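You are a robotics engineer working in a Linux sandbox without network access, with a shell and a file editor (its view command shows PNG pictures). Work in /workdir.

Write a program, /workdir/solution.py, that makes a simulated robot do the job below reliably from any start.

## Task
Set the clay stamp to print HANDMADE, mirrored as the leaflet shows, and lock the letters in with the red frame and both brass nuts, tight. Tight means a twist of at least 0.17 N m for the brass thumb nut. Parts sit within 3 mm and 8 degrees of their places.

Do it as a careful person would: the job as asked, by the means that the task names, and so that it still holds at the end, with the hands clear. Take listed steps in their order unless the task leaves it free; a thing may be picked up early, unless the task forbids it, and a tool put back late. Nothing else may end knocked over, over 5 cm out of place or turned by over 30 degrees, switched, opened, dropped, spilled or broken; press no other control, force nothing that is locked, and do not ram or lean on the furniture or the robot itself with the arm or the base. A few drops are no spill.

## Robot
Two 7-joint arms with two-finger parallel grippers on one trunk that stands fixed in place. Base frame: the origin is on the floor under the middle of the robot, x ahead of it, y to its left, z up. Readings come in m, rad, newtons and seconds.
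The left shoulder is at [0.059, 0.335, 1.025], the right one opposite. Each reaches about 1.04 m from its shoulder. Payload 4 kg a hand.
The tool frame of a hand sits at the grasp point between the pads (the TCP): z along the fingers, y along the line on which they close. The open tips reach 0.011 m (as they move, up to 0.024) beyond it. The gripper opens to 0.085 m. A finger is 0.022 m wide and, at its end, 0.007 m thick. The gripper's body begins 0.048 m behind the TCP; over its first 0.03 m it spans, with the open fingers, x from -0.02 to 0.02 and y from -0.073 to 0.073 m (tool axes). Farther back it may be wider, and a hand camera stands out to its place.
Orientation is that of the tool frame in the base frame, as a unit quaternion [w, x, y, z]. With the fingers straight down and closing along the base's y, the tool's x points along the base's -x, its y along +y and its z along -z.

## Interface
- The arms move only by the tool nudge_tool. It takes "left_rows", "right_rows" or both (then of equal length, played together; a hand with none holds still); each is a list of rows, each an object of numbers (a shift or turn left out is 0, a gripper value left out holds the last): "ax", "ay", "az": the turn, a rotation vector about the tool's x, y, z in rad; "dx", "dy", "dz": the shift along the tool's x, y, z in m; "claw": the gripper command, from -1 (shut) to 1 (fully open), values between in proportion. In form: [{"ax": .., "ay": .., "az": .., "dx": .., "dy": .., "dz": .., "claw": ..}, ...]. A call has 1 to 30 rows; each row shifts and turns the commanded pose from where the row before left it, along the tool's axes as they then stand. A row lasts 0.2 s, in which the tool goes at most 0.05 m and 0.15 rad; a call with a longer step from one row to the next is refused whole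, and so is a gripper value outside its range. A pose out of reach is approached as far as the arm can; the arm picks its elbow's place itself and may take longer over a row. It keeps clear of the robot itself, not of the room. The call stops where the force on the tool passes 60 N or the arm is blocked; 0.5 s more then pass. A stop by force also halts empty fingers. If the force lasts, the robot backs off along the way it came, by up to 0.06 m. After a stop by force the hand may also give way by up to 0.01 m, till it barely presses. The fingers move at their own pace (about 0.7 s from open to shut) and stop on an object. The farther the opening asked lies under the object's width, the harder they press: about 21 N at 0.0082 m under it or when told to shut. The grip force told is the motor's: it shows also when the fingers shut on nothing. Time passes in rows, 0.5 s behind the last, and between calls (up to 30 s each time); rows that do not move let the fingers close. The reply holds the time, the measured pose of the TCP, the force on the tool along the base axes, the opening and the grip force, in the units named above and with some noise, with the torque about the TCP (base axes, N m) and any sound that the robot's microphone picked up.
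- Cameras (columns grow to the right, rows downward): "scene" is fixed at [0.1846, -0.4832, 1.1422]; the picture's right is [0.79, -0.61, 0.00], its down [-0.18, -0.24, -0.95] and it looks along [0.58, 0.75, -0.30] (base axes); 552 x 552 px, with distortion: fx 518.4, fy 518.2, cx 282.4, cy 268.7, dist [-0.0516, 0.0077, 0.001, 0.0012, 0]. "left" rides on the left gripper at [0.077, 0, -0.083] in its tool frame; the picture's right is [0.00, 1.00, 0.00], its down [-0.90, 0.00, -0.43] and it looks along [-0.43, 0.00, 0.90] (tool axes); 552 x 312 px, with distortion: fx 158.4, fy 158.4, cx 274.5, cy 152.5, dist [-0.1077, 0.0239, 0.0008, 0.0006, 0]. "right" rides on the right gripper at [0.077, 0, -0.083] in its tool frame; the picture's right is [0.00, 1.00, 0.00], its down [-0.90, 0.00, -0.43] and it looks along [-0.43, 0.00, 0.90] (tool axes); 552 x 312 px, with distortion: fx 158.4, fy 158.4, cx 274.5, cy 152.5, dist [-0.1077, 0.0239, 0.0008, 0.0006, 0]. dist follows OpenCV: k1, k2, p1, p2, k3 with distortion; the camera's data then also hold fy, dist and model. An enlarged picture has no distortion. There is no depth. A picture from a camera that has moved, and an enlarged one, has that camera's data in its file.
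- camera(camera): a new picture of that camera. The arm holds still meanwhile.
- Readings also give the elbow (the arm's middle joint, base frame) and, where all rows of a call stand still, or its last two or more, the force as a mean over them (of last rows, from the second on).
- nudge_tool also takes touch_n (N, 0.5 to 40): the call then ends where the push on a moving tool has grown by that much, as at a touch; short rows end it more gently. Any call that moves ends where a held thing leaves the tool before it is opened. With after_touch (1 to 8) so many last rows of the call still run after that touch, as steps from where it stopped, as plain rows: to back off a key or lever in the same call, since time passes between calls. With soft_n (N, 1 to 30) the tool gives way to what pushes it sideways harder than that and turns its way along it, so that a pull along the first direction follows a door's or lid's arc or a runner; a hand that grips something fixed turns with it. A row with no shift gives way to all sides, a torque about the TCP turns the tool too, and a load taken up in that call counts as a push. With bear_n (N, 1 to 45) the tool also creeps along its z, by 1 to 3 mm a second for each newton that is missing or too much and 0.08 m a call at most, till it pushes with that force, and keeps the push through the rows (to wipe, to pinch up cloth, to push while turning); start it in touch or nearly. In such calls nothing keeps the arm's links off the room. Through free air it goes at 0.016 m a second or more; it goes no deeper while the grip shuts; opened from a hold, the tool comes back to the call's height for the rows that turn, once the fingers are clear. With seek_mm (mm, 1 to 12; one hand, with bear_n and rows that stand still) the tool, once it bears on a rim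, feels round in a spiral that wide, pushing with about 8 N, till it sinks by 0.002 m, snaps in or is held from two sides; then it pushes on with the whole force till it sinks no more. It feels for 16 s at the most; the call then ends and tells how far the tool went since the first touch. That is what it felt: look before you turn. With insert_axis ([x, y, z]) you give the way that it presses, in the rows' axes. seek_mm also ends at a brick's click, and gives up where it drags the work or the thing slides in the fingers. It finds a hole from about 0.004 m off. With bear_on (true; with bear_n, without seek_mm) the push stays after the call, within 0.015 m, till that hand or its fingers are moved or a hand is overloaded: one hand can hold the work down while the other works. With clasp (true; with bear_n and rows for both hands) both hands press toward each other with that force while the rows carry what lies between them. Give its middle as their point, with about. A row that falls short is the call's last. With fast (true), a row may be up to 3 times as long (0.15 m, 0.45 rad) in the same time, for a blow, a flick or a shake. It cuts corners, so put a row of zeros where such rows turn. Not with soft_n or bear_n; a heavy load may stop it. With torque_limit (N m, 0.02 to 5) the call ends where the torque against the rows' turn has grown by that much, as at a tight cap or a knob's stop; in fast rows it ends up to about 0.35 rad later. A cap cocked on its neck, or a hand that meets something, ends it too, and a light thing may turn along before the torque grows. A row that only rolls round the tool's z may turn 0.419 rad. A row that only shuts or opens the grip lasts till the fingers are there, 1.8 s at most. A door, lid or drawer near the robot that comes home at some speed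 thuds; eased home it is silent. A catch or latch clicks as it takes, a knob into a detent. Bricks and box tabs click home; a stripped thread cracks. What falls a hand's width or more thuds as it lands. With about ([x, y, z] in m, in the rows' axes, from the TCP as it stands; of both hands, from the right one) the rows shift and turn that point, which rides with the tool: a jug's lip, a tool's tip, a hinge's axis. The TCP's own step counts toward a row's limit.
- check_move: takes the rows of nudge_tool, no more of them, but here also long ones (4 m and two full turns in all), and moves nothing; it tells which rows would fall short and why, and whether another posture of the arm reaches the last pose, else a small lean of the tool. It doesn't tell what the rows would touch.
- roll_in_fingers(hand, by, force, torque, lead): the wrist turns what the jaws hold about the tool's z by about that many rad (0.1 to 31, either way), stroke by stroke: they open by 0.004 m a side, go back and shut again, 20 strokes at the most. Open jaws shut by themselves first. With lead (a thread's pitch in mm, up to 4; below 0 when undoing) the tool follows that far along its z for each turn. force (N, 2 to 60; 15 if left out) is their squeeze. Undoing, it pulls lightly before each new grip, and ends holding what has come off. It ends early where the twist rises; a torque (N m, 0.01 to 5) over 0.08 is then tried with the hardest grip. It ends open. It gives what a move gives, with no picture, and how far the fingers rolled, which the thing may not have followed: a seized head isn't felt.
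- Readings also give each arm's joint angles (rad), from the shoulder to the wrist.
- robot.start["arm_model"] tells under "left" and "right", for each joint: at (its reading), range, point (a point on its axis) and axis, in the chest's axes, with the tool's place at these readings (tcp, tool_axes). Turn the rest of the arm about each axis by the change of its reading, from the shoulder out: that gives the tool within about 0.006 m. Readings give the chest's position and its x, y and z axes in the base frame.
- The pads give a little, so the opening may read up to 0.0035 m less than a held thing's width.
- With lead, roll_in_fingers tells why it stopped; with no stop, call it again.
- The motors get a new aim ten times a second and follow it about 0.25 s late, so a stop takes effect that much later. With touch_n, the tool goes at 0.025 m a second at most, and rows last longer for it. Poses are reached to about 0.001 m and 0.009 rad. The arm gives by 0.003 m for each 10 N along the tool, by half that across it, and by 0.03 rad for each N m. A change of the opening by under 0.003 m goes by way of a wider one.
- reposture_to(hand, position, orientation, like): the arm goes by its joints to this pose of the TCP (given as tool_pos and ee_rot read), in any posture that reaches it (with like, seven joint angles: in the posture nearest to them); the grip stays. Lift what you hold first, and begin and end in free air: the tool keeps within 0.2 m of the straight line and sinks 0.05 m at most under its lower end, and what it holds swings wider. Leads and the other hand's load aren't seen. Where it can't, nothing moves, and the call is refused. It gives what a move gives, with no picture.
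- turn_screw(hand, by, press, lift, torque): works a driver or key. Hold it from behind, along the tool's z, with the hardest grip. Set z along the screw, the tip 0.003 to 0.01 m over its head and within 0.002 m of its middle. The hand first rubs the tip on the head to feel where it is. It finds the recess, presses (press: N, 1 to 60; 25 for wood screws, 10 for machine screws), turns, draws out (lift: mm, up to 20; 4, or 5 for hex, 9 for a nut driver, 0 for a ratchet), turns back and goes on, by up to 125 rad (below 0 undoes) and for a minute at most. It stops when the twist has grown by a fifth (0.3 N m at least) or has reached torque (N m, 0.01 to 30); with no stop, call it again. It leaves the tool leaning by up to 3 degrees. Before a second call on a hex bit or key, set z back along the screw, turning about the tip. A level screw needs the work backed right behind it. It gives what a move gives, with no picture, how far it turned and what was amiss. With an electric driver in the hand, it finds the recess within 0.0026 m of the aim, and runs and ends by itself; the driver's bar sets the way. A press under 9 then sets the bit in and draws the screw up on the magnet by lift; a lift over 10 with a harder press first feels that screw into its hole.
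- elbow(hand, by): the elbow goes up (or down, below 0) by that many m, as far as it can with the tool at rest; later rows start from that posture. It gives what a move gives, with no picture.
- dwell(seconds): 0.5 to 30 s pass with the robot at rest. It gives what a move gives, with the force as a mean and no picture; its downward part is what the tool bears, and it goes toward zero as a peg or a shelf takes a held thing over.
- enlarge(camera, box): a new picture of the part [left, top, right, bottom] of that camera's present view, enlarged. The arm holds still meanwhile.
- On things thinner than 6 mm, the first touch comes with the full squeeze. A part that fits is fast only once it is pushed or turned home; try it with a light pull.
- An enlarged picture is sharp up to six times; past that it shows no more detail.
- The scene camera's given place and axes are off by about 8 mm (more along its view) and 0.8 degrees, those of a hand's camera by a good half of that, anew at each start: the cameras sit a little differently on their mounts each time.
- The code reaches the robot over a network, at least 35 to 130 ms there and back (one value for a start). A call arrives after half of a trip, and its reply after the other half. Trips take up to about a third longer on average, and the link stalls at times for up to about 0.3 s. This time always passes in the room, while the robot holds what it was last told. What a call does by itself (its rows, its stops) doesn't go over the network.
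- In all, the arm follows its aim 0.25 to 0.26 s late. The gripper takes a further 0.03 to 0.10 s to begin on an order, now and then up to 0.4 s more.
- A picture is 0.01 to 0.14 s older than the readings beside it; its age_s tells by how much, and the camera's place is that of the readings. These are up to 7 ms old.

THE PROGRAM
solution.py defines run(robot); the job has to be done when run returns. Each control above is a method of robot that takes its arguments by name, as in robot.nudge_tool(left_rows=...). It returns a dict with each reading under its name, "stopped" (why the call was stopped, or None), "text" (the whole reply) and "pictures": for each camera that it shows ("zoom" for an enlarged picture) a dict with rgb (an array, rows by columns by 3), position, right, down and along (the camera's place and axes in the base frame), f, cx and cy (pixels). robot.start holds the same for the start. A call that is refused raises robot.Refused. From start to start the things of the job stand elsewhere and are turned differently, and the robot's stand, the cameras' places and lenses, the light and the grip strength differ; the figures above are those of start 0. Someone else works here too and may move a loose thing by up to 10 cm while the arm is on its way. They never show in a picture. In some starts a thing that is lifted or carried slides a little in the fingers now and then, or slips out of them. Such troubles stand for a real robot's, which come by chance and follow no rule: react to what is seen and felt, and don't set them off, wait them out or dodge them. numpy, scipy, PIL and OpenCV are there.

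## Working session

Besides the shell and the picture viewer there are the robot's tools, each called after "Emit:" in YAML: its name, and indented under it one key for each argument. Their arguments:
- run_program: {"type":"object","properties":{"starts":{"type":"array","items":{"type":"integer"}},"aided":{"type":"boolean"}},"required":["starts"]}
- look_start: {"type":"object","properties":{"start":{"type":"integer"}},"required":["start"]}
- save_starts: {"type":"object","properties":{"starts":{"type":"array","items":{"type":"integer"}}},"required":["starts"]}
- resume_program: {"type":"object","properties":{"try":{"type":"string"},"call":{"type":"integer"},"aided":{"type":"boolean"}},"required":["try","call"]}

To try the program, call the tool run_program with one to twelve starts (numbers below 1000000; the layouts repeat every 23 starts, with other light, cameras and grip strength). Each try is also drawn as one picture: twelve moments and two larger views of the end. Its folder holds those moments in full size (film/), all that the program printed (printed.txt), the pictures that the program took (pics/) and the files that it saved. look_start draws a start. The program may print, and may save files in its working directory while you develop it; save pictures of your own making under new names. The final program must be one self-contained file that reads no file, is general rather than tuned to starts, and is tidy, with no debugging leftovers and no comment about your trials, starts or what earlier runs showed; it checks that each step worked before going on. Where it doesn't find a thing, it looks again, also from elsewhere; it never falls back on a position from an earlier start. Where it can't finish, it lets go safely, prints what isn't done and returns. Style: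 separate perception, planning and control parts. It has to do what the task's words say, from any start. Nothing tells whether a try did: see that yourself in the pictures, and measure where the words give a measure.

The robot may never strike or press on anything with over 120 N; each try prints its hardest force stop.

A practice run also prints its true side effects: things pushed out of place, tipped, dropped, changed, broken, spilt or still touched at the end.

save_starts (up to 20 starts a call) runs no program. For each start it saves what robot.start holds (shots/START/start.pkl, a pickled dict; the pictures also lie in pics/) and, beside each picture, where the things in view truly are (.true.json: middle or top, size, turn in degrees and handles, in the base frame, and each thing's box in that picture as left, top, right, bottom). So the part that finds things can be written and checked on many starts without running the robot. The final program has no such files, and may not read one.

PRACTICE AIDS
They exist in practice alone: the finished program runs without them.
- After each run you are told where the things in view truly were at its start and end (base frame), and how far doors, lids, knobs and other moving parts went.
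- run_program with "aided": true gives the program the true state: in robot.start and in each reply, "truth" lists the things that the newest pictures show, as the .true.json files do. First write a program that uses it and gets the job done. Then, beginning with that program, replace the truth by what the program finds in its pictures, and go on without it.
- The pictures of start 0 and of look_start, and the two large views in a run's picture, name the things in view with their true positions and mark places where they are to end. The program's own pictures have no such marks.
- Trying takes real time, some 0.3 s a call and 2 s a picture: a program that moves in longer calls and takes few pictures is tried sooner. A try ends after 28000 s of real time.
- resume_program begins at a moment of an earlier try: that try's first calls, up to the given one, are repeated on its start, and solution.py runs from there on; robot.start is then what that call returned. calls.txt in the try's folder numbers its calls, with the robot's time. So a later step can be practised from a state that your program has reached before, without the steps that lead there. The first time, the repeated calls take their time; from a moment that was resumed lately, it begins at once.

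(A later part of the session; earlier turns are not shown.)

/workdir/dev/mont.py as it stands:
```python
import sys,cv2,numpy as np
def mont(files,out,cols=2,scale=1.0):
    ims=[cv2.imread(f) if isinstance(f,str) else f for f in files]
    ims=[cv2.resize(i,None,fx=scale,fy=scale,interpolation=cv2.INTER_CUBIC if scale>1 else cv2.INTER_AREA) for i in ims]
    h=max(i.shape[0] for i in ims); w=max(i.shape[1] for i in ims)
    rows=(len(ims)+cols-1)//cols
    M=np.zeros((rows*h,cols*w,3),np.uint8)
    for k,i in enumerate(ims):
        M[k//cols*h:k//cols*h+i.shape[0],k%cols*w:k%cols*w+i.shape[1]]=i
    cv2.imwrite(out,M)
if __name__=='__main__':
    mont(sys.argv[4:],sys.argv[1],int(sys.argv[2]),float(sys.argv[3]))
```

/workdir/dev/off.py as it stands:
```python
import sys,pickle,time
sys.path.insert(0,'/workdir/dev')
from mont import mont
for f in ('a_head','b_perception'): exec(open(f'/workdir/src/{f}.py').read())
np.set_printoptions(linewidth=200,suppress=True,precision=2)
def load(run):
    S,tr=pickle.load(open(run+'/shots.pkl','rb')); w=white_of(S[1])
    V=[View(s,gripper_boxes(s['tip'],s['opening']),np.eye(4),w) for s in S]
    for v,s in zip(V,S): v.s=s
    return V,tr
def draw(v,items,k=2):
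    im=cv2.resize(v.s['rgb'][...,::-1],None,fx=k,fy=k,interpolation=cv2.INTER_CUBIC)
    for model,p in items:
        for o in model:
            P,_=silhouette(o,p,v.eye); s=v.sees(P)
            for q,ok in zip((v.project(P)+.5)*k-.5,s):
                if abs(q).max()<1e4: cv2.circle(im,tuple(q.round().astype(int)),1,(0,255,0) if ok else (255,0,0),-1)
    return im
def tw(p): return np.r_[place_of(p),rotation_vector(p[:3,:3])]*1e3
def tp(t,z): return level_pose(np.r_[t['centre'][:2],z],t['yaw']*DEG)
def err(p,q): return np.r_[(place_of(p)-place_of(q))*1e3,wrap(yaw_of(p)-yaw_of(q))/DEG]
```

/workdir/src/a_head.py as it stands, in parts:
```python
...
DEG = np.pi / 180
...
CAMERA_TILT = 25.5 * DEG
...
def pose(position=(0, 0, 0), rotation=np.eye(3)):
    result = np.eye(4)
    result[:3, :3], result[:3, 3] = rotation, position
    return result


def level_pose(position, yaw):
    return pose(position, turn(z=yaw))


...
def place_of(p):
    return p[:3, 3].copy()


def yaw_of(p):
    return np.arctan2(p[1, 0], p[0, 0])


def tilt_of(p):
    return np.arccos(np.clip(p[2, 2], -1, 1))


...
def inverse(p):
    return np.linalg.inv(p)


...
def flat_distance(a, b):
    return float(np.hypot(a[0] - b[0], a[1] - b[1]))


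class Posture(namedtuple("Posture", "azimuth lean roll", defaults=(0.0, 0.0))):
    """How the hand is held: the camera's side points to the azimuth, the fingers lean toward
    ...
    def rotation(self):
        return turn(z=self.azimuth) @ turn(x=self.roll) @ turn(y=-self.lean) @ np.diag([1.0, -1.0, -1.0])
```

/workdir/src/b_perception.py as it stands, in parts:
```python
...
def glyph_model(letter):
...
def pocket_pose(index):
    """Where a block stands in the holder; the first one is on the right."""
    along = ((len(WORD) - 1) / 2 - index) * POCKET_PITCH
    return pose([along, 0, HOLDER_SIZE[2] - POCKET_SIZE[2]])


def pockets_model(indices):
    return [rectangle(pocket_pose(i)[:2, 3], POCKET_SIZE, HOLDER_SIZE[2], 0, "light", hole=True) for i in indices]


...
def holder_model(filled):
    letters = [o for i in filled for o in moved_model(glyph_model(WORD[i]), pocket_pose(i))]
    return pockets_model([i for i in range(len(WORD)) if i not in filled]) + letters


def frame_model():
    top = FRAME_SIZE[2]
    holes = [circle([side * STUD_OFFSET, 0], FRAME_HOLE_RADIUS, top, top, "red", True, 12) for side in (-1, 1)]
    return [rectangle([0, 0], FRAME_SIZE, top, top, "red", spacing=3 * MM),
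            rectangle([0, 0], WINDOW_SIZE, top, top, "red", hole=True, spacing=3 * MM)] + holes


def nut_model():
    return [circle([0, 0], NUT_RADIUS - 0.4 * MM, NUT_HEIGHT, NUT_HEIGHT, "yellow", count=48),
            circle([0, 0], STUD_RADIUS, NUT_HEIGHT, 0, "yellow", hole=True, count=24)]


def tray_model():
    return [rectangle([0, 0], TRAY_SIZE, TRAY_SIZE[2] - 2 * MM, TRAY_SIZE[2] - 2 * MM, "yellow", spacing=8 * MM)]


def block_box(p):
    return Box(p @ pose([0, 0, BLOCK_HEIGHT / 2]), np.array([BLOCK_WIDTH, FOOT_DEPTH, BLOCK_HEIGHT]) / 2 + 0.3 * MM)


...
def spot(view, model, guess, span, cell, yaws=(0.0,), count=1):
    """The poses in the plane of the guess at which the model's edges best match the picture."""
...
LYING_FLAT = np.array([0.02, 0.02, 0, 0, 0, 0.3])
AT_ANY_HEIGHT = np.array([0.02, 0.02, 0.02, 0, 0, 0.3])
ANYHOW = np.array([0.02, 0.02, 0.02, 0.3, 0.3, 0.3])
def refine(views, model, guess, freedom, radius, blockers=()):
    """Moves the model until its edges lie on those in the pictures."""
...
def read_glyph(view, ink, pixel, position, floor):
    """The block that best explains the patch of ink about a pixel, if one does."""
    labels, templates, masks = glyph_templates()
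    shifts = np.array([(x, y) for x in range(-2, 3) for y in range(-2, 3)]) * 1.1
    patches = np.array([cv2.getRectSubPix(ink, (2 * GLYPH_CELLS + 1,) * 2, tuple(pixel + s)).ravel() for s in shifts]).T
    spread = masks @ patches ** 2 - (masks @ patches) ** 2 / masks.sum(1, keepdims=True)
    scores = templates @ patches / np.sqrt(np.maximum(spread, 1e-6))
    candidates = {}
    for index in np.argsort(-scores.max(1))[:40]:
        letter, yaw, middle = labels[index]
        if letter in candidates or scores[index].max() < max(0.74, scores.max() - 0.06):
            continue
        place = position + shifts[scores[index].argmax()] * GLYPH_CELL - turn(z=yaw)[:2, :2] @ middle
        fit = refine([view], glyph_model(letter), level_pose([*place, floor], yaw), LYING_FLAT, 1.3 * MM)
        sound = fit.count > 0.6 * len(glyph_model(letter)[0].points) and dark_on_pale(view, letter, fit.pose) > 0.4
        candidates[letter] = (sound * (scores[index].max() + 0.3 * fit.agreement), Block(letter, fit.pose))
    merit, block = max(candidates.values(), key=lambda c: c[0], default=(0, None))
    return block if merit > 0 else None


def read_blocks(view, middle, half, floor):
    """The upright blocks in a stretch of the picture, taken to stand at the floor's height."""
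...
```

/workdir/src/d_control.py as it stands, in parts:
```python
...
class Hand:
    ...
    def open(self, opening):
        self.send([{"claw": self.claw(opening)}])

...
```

```bash
cd /workdir; sed -i 's/dark_on_pale(view, letter, fit.pose) > 0.4/dark_on_pale(view, letter, fit.pose) > 0.25/' src/b_perception.py
cat > dev/t6.py <<'EOF'
from off import *
ims=[]
for st in (3,4,11,12,19,22):
    V,tr=load(f'runs/011_start{st}'); m,fl=pickle.load(open(f'runs/011_start{st}/cal.pkl','rb'))
    for v in V: v.camera=v.told@m
    tb=.74; t=time.time(); print('start',st)
    Y=np.arange(-180,0,2)*DEG; out={}
    for name,model,z,vi,cell,yaws,key in (('holder',holder_model([]),tb,0,.001,Y,'type holder'),('holder1',holder_model([]),tb,1,.001,Y,'type holder'),('frame',frame_model(),tb+.014,0,.0015,Y,'clamp frame'),('tray',tray_model(),tb,1,.002,Y,'type tray'),('nut',nut_model(),tb,0,.001,(0,),None),('nut',nut_model(),tb,1,.001,(0,),None)):
        r=spot(V[vi],model,pose([.72,.08,z]),(.22,.3),cell,yaws,count=3)
        f=refine([V[vi]],model,r[0][1],LYING_FLAT,.002)
        if key: print('  ',name,[round(s,2) for s,_ in r],round(f.agreement,2),f.count,err(f.pose,tp(tr[key],z))[[0,1,3]],end=';')
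        else: print('  nut',[(round(s,2),round(refine([V[vi]],model,p,LYING_FLAT,.002).agreement,2)) for s,p in r],end=';')
        out[name]=f.pose
    print(round(time.time()-t,1))
    H=out['holder']; W=[]
    for v in V:
        if v.s['tag'].startswith('pocket'):
            i=int(v.s['tag'][-1]); held=[block_box(v.s['tip']@inverse(pose([-.001,0,.013],Posture(0,CAMERA_TILT).rotation())))]
            model=pockets_model(range(8)); s,p=spot(v,model,H,.006,.0005,np.arange(-2,2.1,1)*DEG)[0]
            f=refine([v],model,p,LYING_FLAT,.001,held); g=refine([v],pockets_model([i]),f.pose,LYING_FLAT,.0006,held); W.append(v)
            h=refine([v],model,f.pose,AT_ANY_HEIGHT,.001,held)
            print('   pocket',i,round(s,2),round(f.agreement,2),f.count,err(f.pose@pocket_pose(i),H@pocket_pose(i)),round(g.agreement,2),g.count,err(g.pose@pocket_pose(i),H@pocket_pose(i)),'dz',err(h.pose,H)[2].round(2))
            if i==4: ims.append(draw(v,[(model,f.pose)],1))
    a=refine(W+[v for v in V if v.s['tag'] in('over',)],model,f.pose,AT_ANY_HEIGHT,.001); print('   multi',err(a.pose,H))
    for v in V:
        if v.s['tag']=='nut':
            k=min(('True','False'),key=lambda k:flat_distance(tr['brass thumb nut'+k]['centre'],v.eye)); N=tp(tr['brass thumb nut'+k],tb)
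            s,p=spot(v,nut_model(),N,.01,.0005)[0]; f=refine([v],nut_model(),p,np.array([.02,.02,.02,0,0,0]),.001); print('   nut',round(s,2),round(f.agreement,2),err(f.pose,N)[:3],end='')
        if v.s['tag']=='frame':
            f=refine([v],frame_model(),out['frame'],ANYHOW,.002); print('   frame',round(f.agreement,2),err(f.pose,tp(tr['clamp frame'],.754)),tilt_of(f.pose)/DEG)
    v=V[10]; b=read_blocks(v,v.eye,(.03,.03),fl); b=[x for x in b if x.letter=='H']
    if not b: print('no H'); continue
    f=refine([v],glyph_model('H'),b[0].pose,AT_ANY_HEIGHT,.001); print('   block dz',err(f.pose,b[0].pose))
    B=b[0].pose
    if yaw_of(B)>0: B=B@level_pose([0,0,0],np.pi)
    hold=inverse(V[11].s['tip'])@B
    for v in V[11:18]:
        g=v.s['tip']@hold; s,p=spot(v,glyph_model('H'),g,.004,.0004,np.arange(-6,7,3)*DEG)[0]
        f=refine([v],glyph_model('H'),p,np.array([.02,.02,0,0,0,.3]),.001); f2=refine([v],glyph_model('H'),f.pose,np.array([.02,.02,.02,0,0,.3]),.001); f3=refine([v],glyph_model('H'),f.pose,np.array([.02,.02,.02,0,.3,.3]),.001)
        print('     ',v.s['tag'],round(s,2),round(f.agreement,2),tw(inverse(g)@f.pose)[[0,1,5]],tw(inverse(g)@f2.pose)[:3],tw(inverse(g)@f3.pose)[[0,1,2,4]])
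mont(ims,'/tmp/m.png',3,1)
EOF
python3 dev/t6.py
```

```text
start 3
   holder [0.64, 0.54, 0.51] 0.83 267 [-0.07  0.19 -0.32];   holder1 [0.79, 0.68, 0.68] 0.9 287 [ 0.68 -0.28 -0.36];   frame [0.92, 0.72, 0.71] 1.0 328 [ 0.53  0.71 -0.57];   tray [0.83, 0.61, 0.59] 1.0 88 [ 0.3   1.51 -0.01];  nut [(0.94, 0.74), (0.34, 0.32), (0.34, 0.26)];  nut [(0.9, 0.71), (0.86, 0.75), (0.4, 0.29)];6.0
   pocket 0 0.21 1.0 67 [ 0.41 -0.31  0.   -0.05] 1.0 40 [ 0.47 -0.31  0.    0.  ] dz 0.48
   pocket 4 0.26 1.0 132 [ 0.18 -0.15  0.   -0.06] 1.0 40 [ 0.19 -0.16  0.    0.01] dz 0.45
   pocket 7 0.23 0.99 100 [-0.05 -0.37  0.    0.01] 1.0 40 [-0.04 -0.37  0.    0.1 ] dz -0.26
   multi [ 0.14 -0.27  0.5   0.13]
   nut 0.96 0.99 [-0.93 -0.08  2.71]   nut 0.97 0.9 [-0.51  0.15  2.84]   frame 0.96 [-0.24 -0.14  0.74 -0.57] 0.846045033610693
   block dz [-0.01  0.04  0.75  0.  ]
      held0 0.96 1.0 [  0.01  -0.62 -15.34] [-0.05 -0.61 -0.4 ] [-1.57 -0.59 -0.29 52.9 ]
      held1 0.98 0.98 [  0.17  -0.82 -15.99] [ 0.15 -0.82 -0.13] [-1.01 -0.8  -0.1  40.06]
      pocket0 0.97 1.0 [ -0.11  -0.37 -15.33] [-0.09 -0.38  0.15] [-1.21 -0.36  0.16 38.62]
      pocket4 0.98 1.0 [ -0.06  -0.56 -16.8 ] [-0.07 -0.56 -0.05] [-1.47 -0.53  0.07 48.93]
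      pocket7 0.96 0.98 [  0.27  -0.72 -12.99] [ 0.27 -0.72  0.01] [-0.87 -0.71  0.09 39.71]
      hover 0.98 1.0 [  0.1   -0.35 -20.69] [ 0.05 -0.34 -0.31] [-1.9  -0.3  -0.1  67.98]
      down 0.99 1.0 [  0.01  -0.62 -15.94] [-0.09 -0.62 -0.65] [-2.45 -0.58 -0.26 83.04]
start 4
   holder [0.63, 0.58, 0.56] 0.82 262 [ 0.36 -0.36  0.8 ];   holder1 [0.86, 0.74, 0.71] 0.94 302 [-0.26  1.15  0.92];   frame [0.93, 0.71, 0.71] 1.0 328 [0.45 0.28 0.15];   tray [0.85, 0.65, 0.61] 1.0 91 [-0.49 -0.98  0.14];  nut [(0.95, 0.75), (0.69, 0.69), (0.32, 0.31)];  nut [(0.94, 0.76), (0.9, 0.72), (0.37, 0.25)];5.6
   pocket 0 0.18 0.89 51 [-0.79  0.58  0.    0.12] 0.82 33 [-0.94  0.62  0.    0.14] dz -3.6
   pocket 4 0.24 0.98 120 [-0.15  0.41  0.   -0.03] 1.0 40 [-0.15  0.37  0.   -0.  ] dz -2.42
   pocket 7 0.24 0.86 90 [0.27 0.67 0.   0.21] 1.0 40 [0.37 0.65 0.   0.12] dz -2.56
   multi [-0.02  0.56 -1.28 -0.33]
   nut 0.97 0.94 [-0.03 -0.19  1.3 ]   nut 0.97 0.93 [-0.48 -0.26  0.91]   frame 1.0 [-0.46 -0.23 -1.65  0.03] 1.1584349448934397
   block dz [ 0.02 -0.02 -1.89 -0.08]
      held0 0.97 1.0 [ 0.11 -0.5  15.12] [-0.32 -0.49 -2.38] [-2.33 -0.52 -2.36 69.2 ]
      held1 0.93 1.0 [ 0.   -0.29 10.47] [-0.46 -0.27 -2.84] [-1.83 -0.31 -2.89 46.83]
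      pocket0 0.94 1.0 [-0.17 -0.42 11.16] [-0.59 -0.41 -2.41] [-2.21 -0.43 -2.46 55.47]
      pocket4 0.96 0.92 [ 0.17 -0.45  2.69] [-0.23 -0.44 -2.48] [-1.68 -0.45 -2.5  49.81]
      pocket7 0.94 0.98 [ 0.18 -0.28  6.34] [-0.2  -0.27 -2.33] [-1.6  -0.28 -2.35 47.78]
      hover 0.98 1.0 [-0.08 -0.5   9.42] [-0.65 -0.49 -2.91] [-2.96 -0.51 -3.02 79.69]
      down 0.98 1.0 [ 0.06 -0.4  11.78] [-0.46 -0.39 -2.92] [-2.44 -0.41 -2.95 67.74]
start 11
   holder [0.67, 0.59, 0.58] 0.8 255 [0.04 0.77 0.55];   holder1 [0.74, 0.64, 0.61] 0.79 254 [1.03 3.48 0.45];   frame [0.91, 0.71, 0.7] 1.0 328 [2.12 3.67 1.27];   tray [0.94, 0.73, 0.66] 1.0 100 [2.74 1.94 1.08];  nut [(0.94, 0.74), (0.82, 0.78), (0.41, 0.31)];  nut [(0.94, 0.72), (0.9, 0.72), (0.42, 0.31)];5.5
   pocket 0 0.14 1.0 57 [-1.36 -0.68  0.    0.53] 1.0 40 [-1.4  -0.62  0.    0.33] dz -1.79
   pocket 4 0.32 0.96 133 [-0.33 -0.94  0.    0.07] 1.0 40 [-0.31 -0.85  0.    0.06] dz 0.02
   pocket 7 0.33 0.92 110 [ 0.77 -1.17  0.    0.09] 1.0 40 [ 0.81 -1.02  0.    0.11] dz 0.31
   multi [-0.12 -0.89  1.33 -0.71]
   nut 0.97 1.0 [0.21 0.56 2.86]   nut 0.97 0.93 [-0.19  0.26  1.95]   frame 0.97 [0.35 1.7  0.14 1.37] 0.4224382581488566
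   block dz [-0.01  0.01 -0.41  0.02]
      held0 0.96 0.98 [-0.11  0.23  2.73] [-0.28  0.23 -0.75] [-2.28  0.21 -1.02 66.37]
      held1 0.99 0.97 [ 0.14  0.37 -2.72] [ 0.01  0.37 -0.6 ] [-1.77  0.36 -0.9  58.96]
      pocket0 0.58 0.95 [-0.12  0.22 -0.22] [-0.7   0.2  -3.36] [ -6.5    0.17 -16.58 174.21]
      pocket4 0.52 0.95 [-0.13  0.24 -1.34] [ 3.88  0.54 24.21] [   4.3     0.08   -4.4  -202.77]
      pocket7 0.51 0.94 [ 0.23  0.32 -4.18] [-0.36  0.3  -3.49] [15.29  0.44 -7.9  84.82]
      hover 0.98 1.0 [-0.15  0.2  -0.65] [-0.36  0.19 -0.99] [-2.67  0.19 -1.29 76.71]
      down 0.98 1.0 [ 0.3   0.28 -1.83] [ 0.14  0.28 -0.75] [-2.24  0.28 -1.05 79.2 ]
start 12
   holder [0.64, 0.59, 0.57] 0.9 288 [-0.76 -0.22 -0.28];   holder1 [0.86, 0.76, 0.72] 0.98 314 [-0.62  0.41 -0.37];   frame [0.94, 0.74, 0.72] 1.0 328 [-0.18  0.22  0.52];   tray [0.87, 0.69, 0.63] 1.0 94 [-0.27  0.77  0.23];  nut [(0.98, 0.76), (0.96, 0.74), (0.35, 0.25)];  nut [(0.89, 0.72), (0.39, 0.24), (0.38, 0.28)];5.6
   pocket 0 0.13 1.0 59 [ 0.17 -0.18  0.    0.08] 0.93 37 [ 0.23 -0.13  0.    0.03] dz -3.28
   pocket 4 0.26 0.98 118 [0.38 0.07 0.   0.06] 1.0 40 [0.38 0.04 0.   0.24] dz -1.97
   pocket 7 0.25 0.98 99 [ 0.52 -0.09  0.   -0.15] 1.0 40 [ 0.51 -0.14  0.   -0.13] dz -1.91
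   multi [ 0.4  -0.06 -0.98 -0.06]
   nut 0.96 0.92 [-0.8   0.2   1.23]   nut 0.97 0.89 [-0.07  0.24  1.04]   frame 0.96 [ 0.09  0.06 -1.21  0.51] 0.3632586832132339
   block dz [ 0.01 -0.02 -0.77  0.01]
      held0 0.87 1.0 [ 0.42 -0.51 -4.83] [ 0.05 -0.49 -1.81] [   4.85   -0.52   -0.11 -159.51]
      held1 0.93 1.0 [ 0.5  -0.26 -5.37] [ 0.2  -0.24 -1.53] [   5.18   -0.29    0.37 -165.1 ]
      pocket0 0.71 0.98 [ 0.58 -0.34 -4.51] [ 0.42 -0.32 -0.94] [-1.22 -0.3  -1.76 52.07]
      pocket4 0.55 1.0 [ 0.79 -0.52 -5.69] [ 0.41 -0.49 -2.71] [  0.93  -0.4   -3.27 -20.45]
      pocket7 0.67 0.92 [ 0.69 -0.58 -6.9 ] [ 0.59 -0.58 -0.57] [   9.79   -0.75    9.39 -270.58]
      hover 0.97 1.0 [ 0.54 -0.42 -2.91] [ 0.24 -0.4  -1.55] [-1.48 -0.39 -1.74 57.67]
      down 0.97 1.0 [ 0.56 -0.16 -3.46] [ 0.26 -0.14 -1.49] [-1.49 -0.13 -1.67 58.75]
start 19
   holder [0.74, 0.72, 0.64] 0.82 264 [-0.21 -0.82  0.59];   holder1 [0.86, 0.74, 0.71] 0.85 273 [-1.07  0.1   0.91];   frame [0.93, 0.73, 0.72] 0.99 325 [-0.14  0.19  0.17];   tray [0.89, 0.63, 0.6] 0.98 92 [-1.08 -1.69  0.17];  nut [(0.97, 0.61), (0.94, 0.72), (0.36, 0.26)];  nut [(0.94, 0.69), (0.88, 0.69), (0.4, 0.46)];6.1
   pocket 0 0.19 0.88 50 [0.39 0.68 0.   0.22] 0.82 33 [0.67 0.71 0.   0.21] dz -4.56
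   pocket 4 0.3 0.86 105 [0.65 0.55 0.   0.09] 1.0 40 [0.65 0.54 0.   0.15] dz -2.97
   pocket 7 0.26 0.9 95 [0.57 0.59 0.   0.05] 1.0 40 [0.56 0.51 0.   0.11] dz -3.02
   multi [ 0.59  0.54 -2.36 -0.01]
   nut 0.96 0.94 [-0.13  0.19  0.27]   nut 0.97 0.93 [ 0.28 -0.27 -0.12]   frame 0.98 [ 0.77 -0.59 -1.3   0.17] 0.6527709163265693
   block dz [-0.01  0.01 -1.8   0.03]
      held0 0.96 0.92 [0.02 0.03 7.5 ] [-0.57  0.02 -2.7 ] [-2.66 -0.   -2.86 71.05]
      held1 0.97 0.94 [-0.21  0.45  3.69] [-0.7   0.43 -2.46] [-2.3   0.42 -2.69 53.76]
      pocket0 0.71 0.94 [-0.54  0.45  7.81] [-0.92  0.44 -1.97] [   5.91    0.52    4.73 -200.45]
      pocket4 0.53 0.95 [-0.02  0.6   5.26] [-0.84  0.57 -5.19] [  2.71   0.78  -2.28 -18.83]
      pocket7 0.58 0.92 [-0.01  0.22 10.36] [-0.81  0.19 -5.13] [  15.82    0.15   -5.91 -228.2 ]
      hover 0.97 0.97 [-0.03  0.32  9.05] [-0.85  0.3  -3.89] [ -4.37   0.27  -3.64 121.47]
      down 0.95 0.97 [0.21 0.25 8.21] [-0.61  0.24 -3.85] [ -4.15   0.21  -3.59 122.45]
start 22
   holder [0.64, 0.56, 0.52] 0.8 257 [-0.43  0.36 -0.02];   holder1 [0.8, 0.68, 0.66] 0.83 265 [-0.19 -0.04 -0.02];   frame [0.93, 0.72, 0.72] 1.0 328 [0.02 0.06 0.24];   tray [0.9, 0.63, 0.59] 1.0 95 [-0.63  0.5  -0.12];  nut [(0.95, 0.76), (0.61, 0.67), (0.36, 0.29)];  nut [(0.94, 0.75), (0.91, 0.72), (0.37, 0.25)];5.7
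   pocket 0 0.28 0.98 104 [ 0.85 -0.38  0.    0.13] 1.0 40 [ 0.94 -0.35  0.   -0.18] dz -0.67
   pocket 4 0.27 1.0 139 [ 0.43 -0.39  0.    0.13] 1.0 40 [ 0.48 -0.39  0.    0.15] dz -0.65
   pocket 7 0.3 1.0 120 [ 0.12 -0.35  0.    0.21] 1.0 40 [ 0.16 -0.39  0.    0.18] dz -0.79
   multi [ 0.45 -0.36  0.06  0.3 ]
   nut 0.96 0.96 [-0.86  0.2   2.72]   nut 0.0 0.0 [-12.6    6.42   0.  ]   frame 0.96 [ 1.01 -0.86 -3.25  0.12] 0.8828941438447819
   block dz [ 0.01  0.01 -0.72 -0.03]
      held0 0.97 0.98 [ 0.15 -0.8  -1.3 ] [-0.15 -0.78 -1.46] [-2.47 -0.78 -1.45 80.02]
      held1 0.98 1.0 [ 0.07 -0.48  0.3 ] [-0.17 -0.47 -1.15] [-2.36 -0.46 -1.17 75.22]
      pocket0 0.0 0.0 [  -1.2     3.6  -104.72] [-1.2  3.6  0. ] [-1.2  3.6  0.  -0. ]
      pocket4 0.74 1.0 [ 0.44 -0.47  2.72] [ 0.51 -0.48  0.44] [-1.75 -0.46 -0.76 71.08]
      pocket7 0.93 0.96 [ 0.25 -0.68 -0.27] [ 0.27 -0.69  0.11] [   8.86   -0.82   10.09 -246.04]
      hover 0.0 0.0 [  -4.     -4.   -104.72] [-4. -4.  0.] [-4. -4.  0.  0.]
      down 0.0 0.0 [  -4.     -4.   -104.72] [-4. -4.  0.] [-4. -4.  0.  0.]
```

View /tmp/m.png

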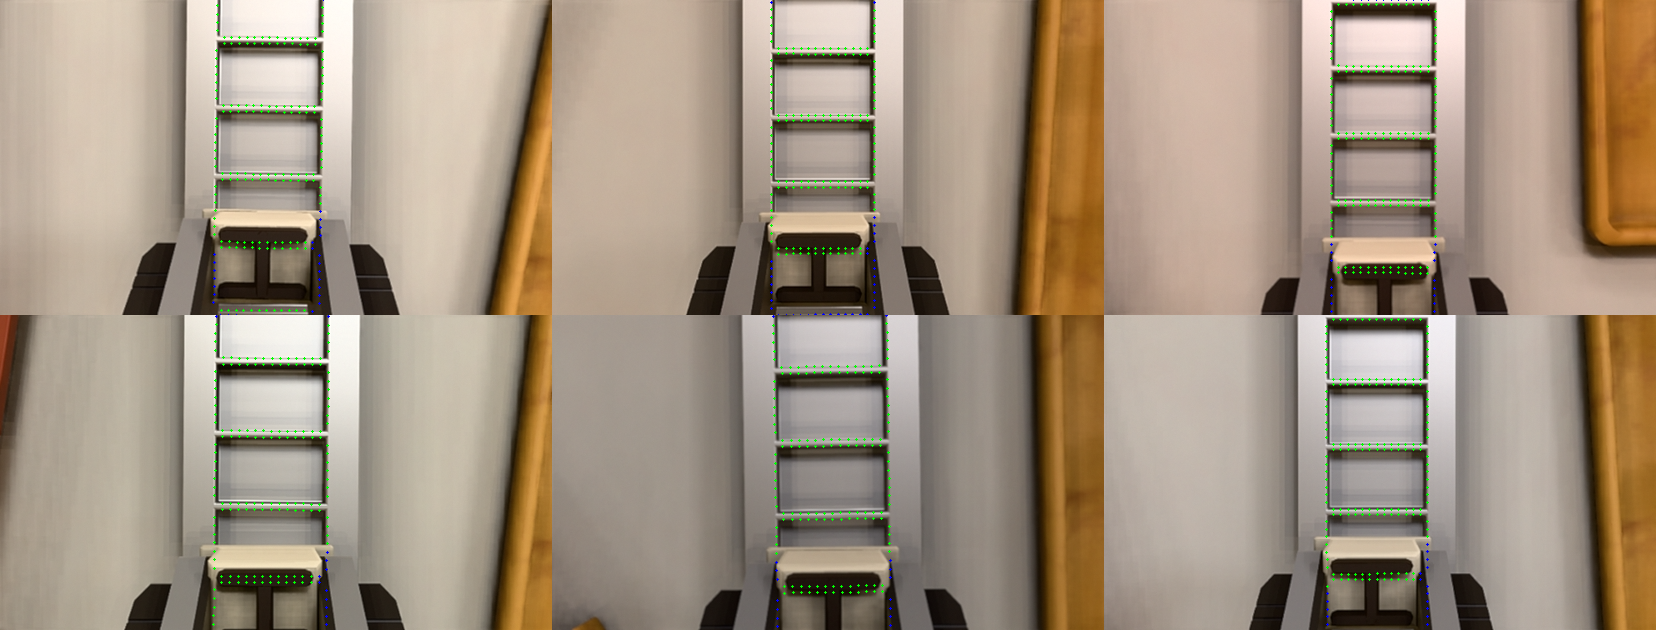

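```bash
cd /workdir; cat > dev/t7.py <<'EOF'
from off import *
np.set_printoptions(precision=3)
print([ (lambda p:(p['f'],p['cx'],p['cy'],p['dist'][0]))(pickle.load(open(f'shots/{s}/start.pkl','rb'))['pictures']['left']) for s in range(0,32,4)])
for st in (3,4,11,12,19,22):
    V,tr=load(f'runs/011_start{st}')
    M=[inverse(v.s['tip'])@v.told for v in V]
    P=np.array([place_of(m) for m in M])*1e3; A=np.array([m[:3,2] for m in M]); print(st,np.median(P,0),P.std(0),np.degrees(np.arctan2(-A[:,0],A[:,2])).mean(),A[:,1].mean(), np.mean([m[0,0] for m in M]))
EOF
python3 dev/t7.py
```

```text
[(158.4, 274.5, 152.5, np.float64(-0.1077)), (158.4, 274.5, 152.5, np.float64(-0.1077)), (158.4, 274.5, 152.5, np.float64(-0.1077)), (158.4, 274.5, 152.5, np.float64(-0.1077)), (158.4, 274.5, 152.5, np.float64(-0.1077)), (158.4, 274.5, 152.5, np.float64(-0.1077)), (158.4, 274.5, 152.5, np.float64(-0.1077)), (158.4, 274.5, 152.5, np.float64(-0.1077))]
3 [  76.604    0.175 -106.719] [0.177 0.228 0.198] 25.491737568035116 -6.676744985981587e-05 -0.0005631415685376946
4 [  76.662   -0.008 -106.8  ] [0.255 0.154 0.185] 25.44396730541973 0.0005886908072755857 0.0012371344608700912
11 [  76.691   -0.175 -106.63 ] [0.257 0.187 0.146] 25.53992363859304 -0.00019644155618078076 0.0005243240941701131
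12 [  76.545   -0.015 -106.665] [0.2   0.186 0.145] 25.516828395087597 0.0008134876517302169 0.0009305147458707817
19 [  76.821    0.054 -106.652] [0.197 0.239 0.141] 25.445249085705886 0.0008538879672354102 0.0011983182869253115
22 [  75.591    0.18  -104.112] [0.207 0.168 0.28 ] 25.509003097277336 0.0006392243001035996 0.0005824317067999635
```

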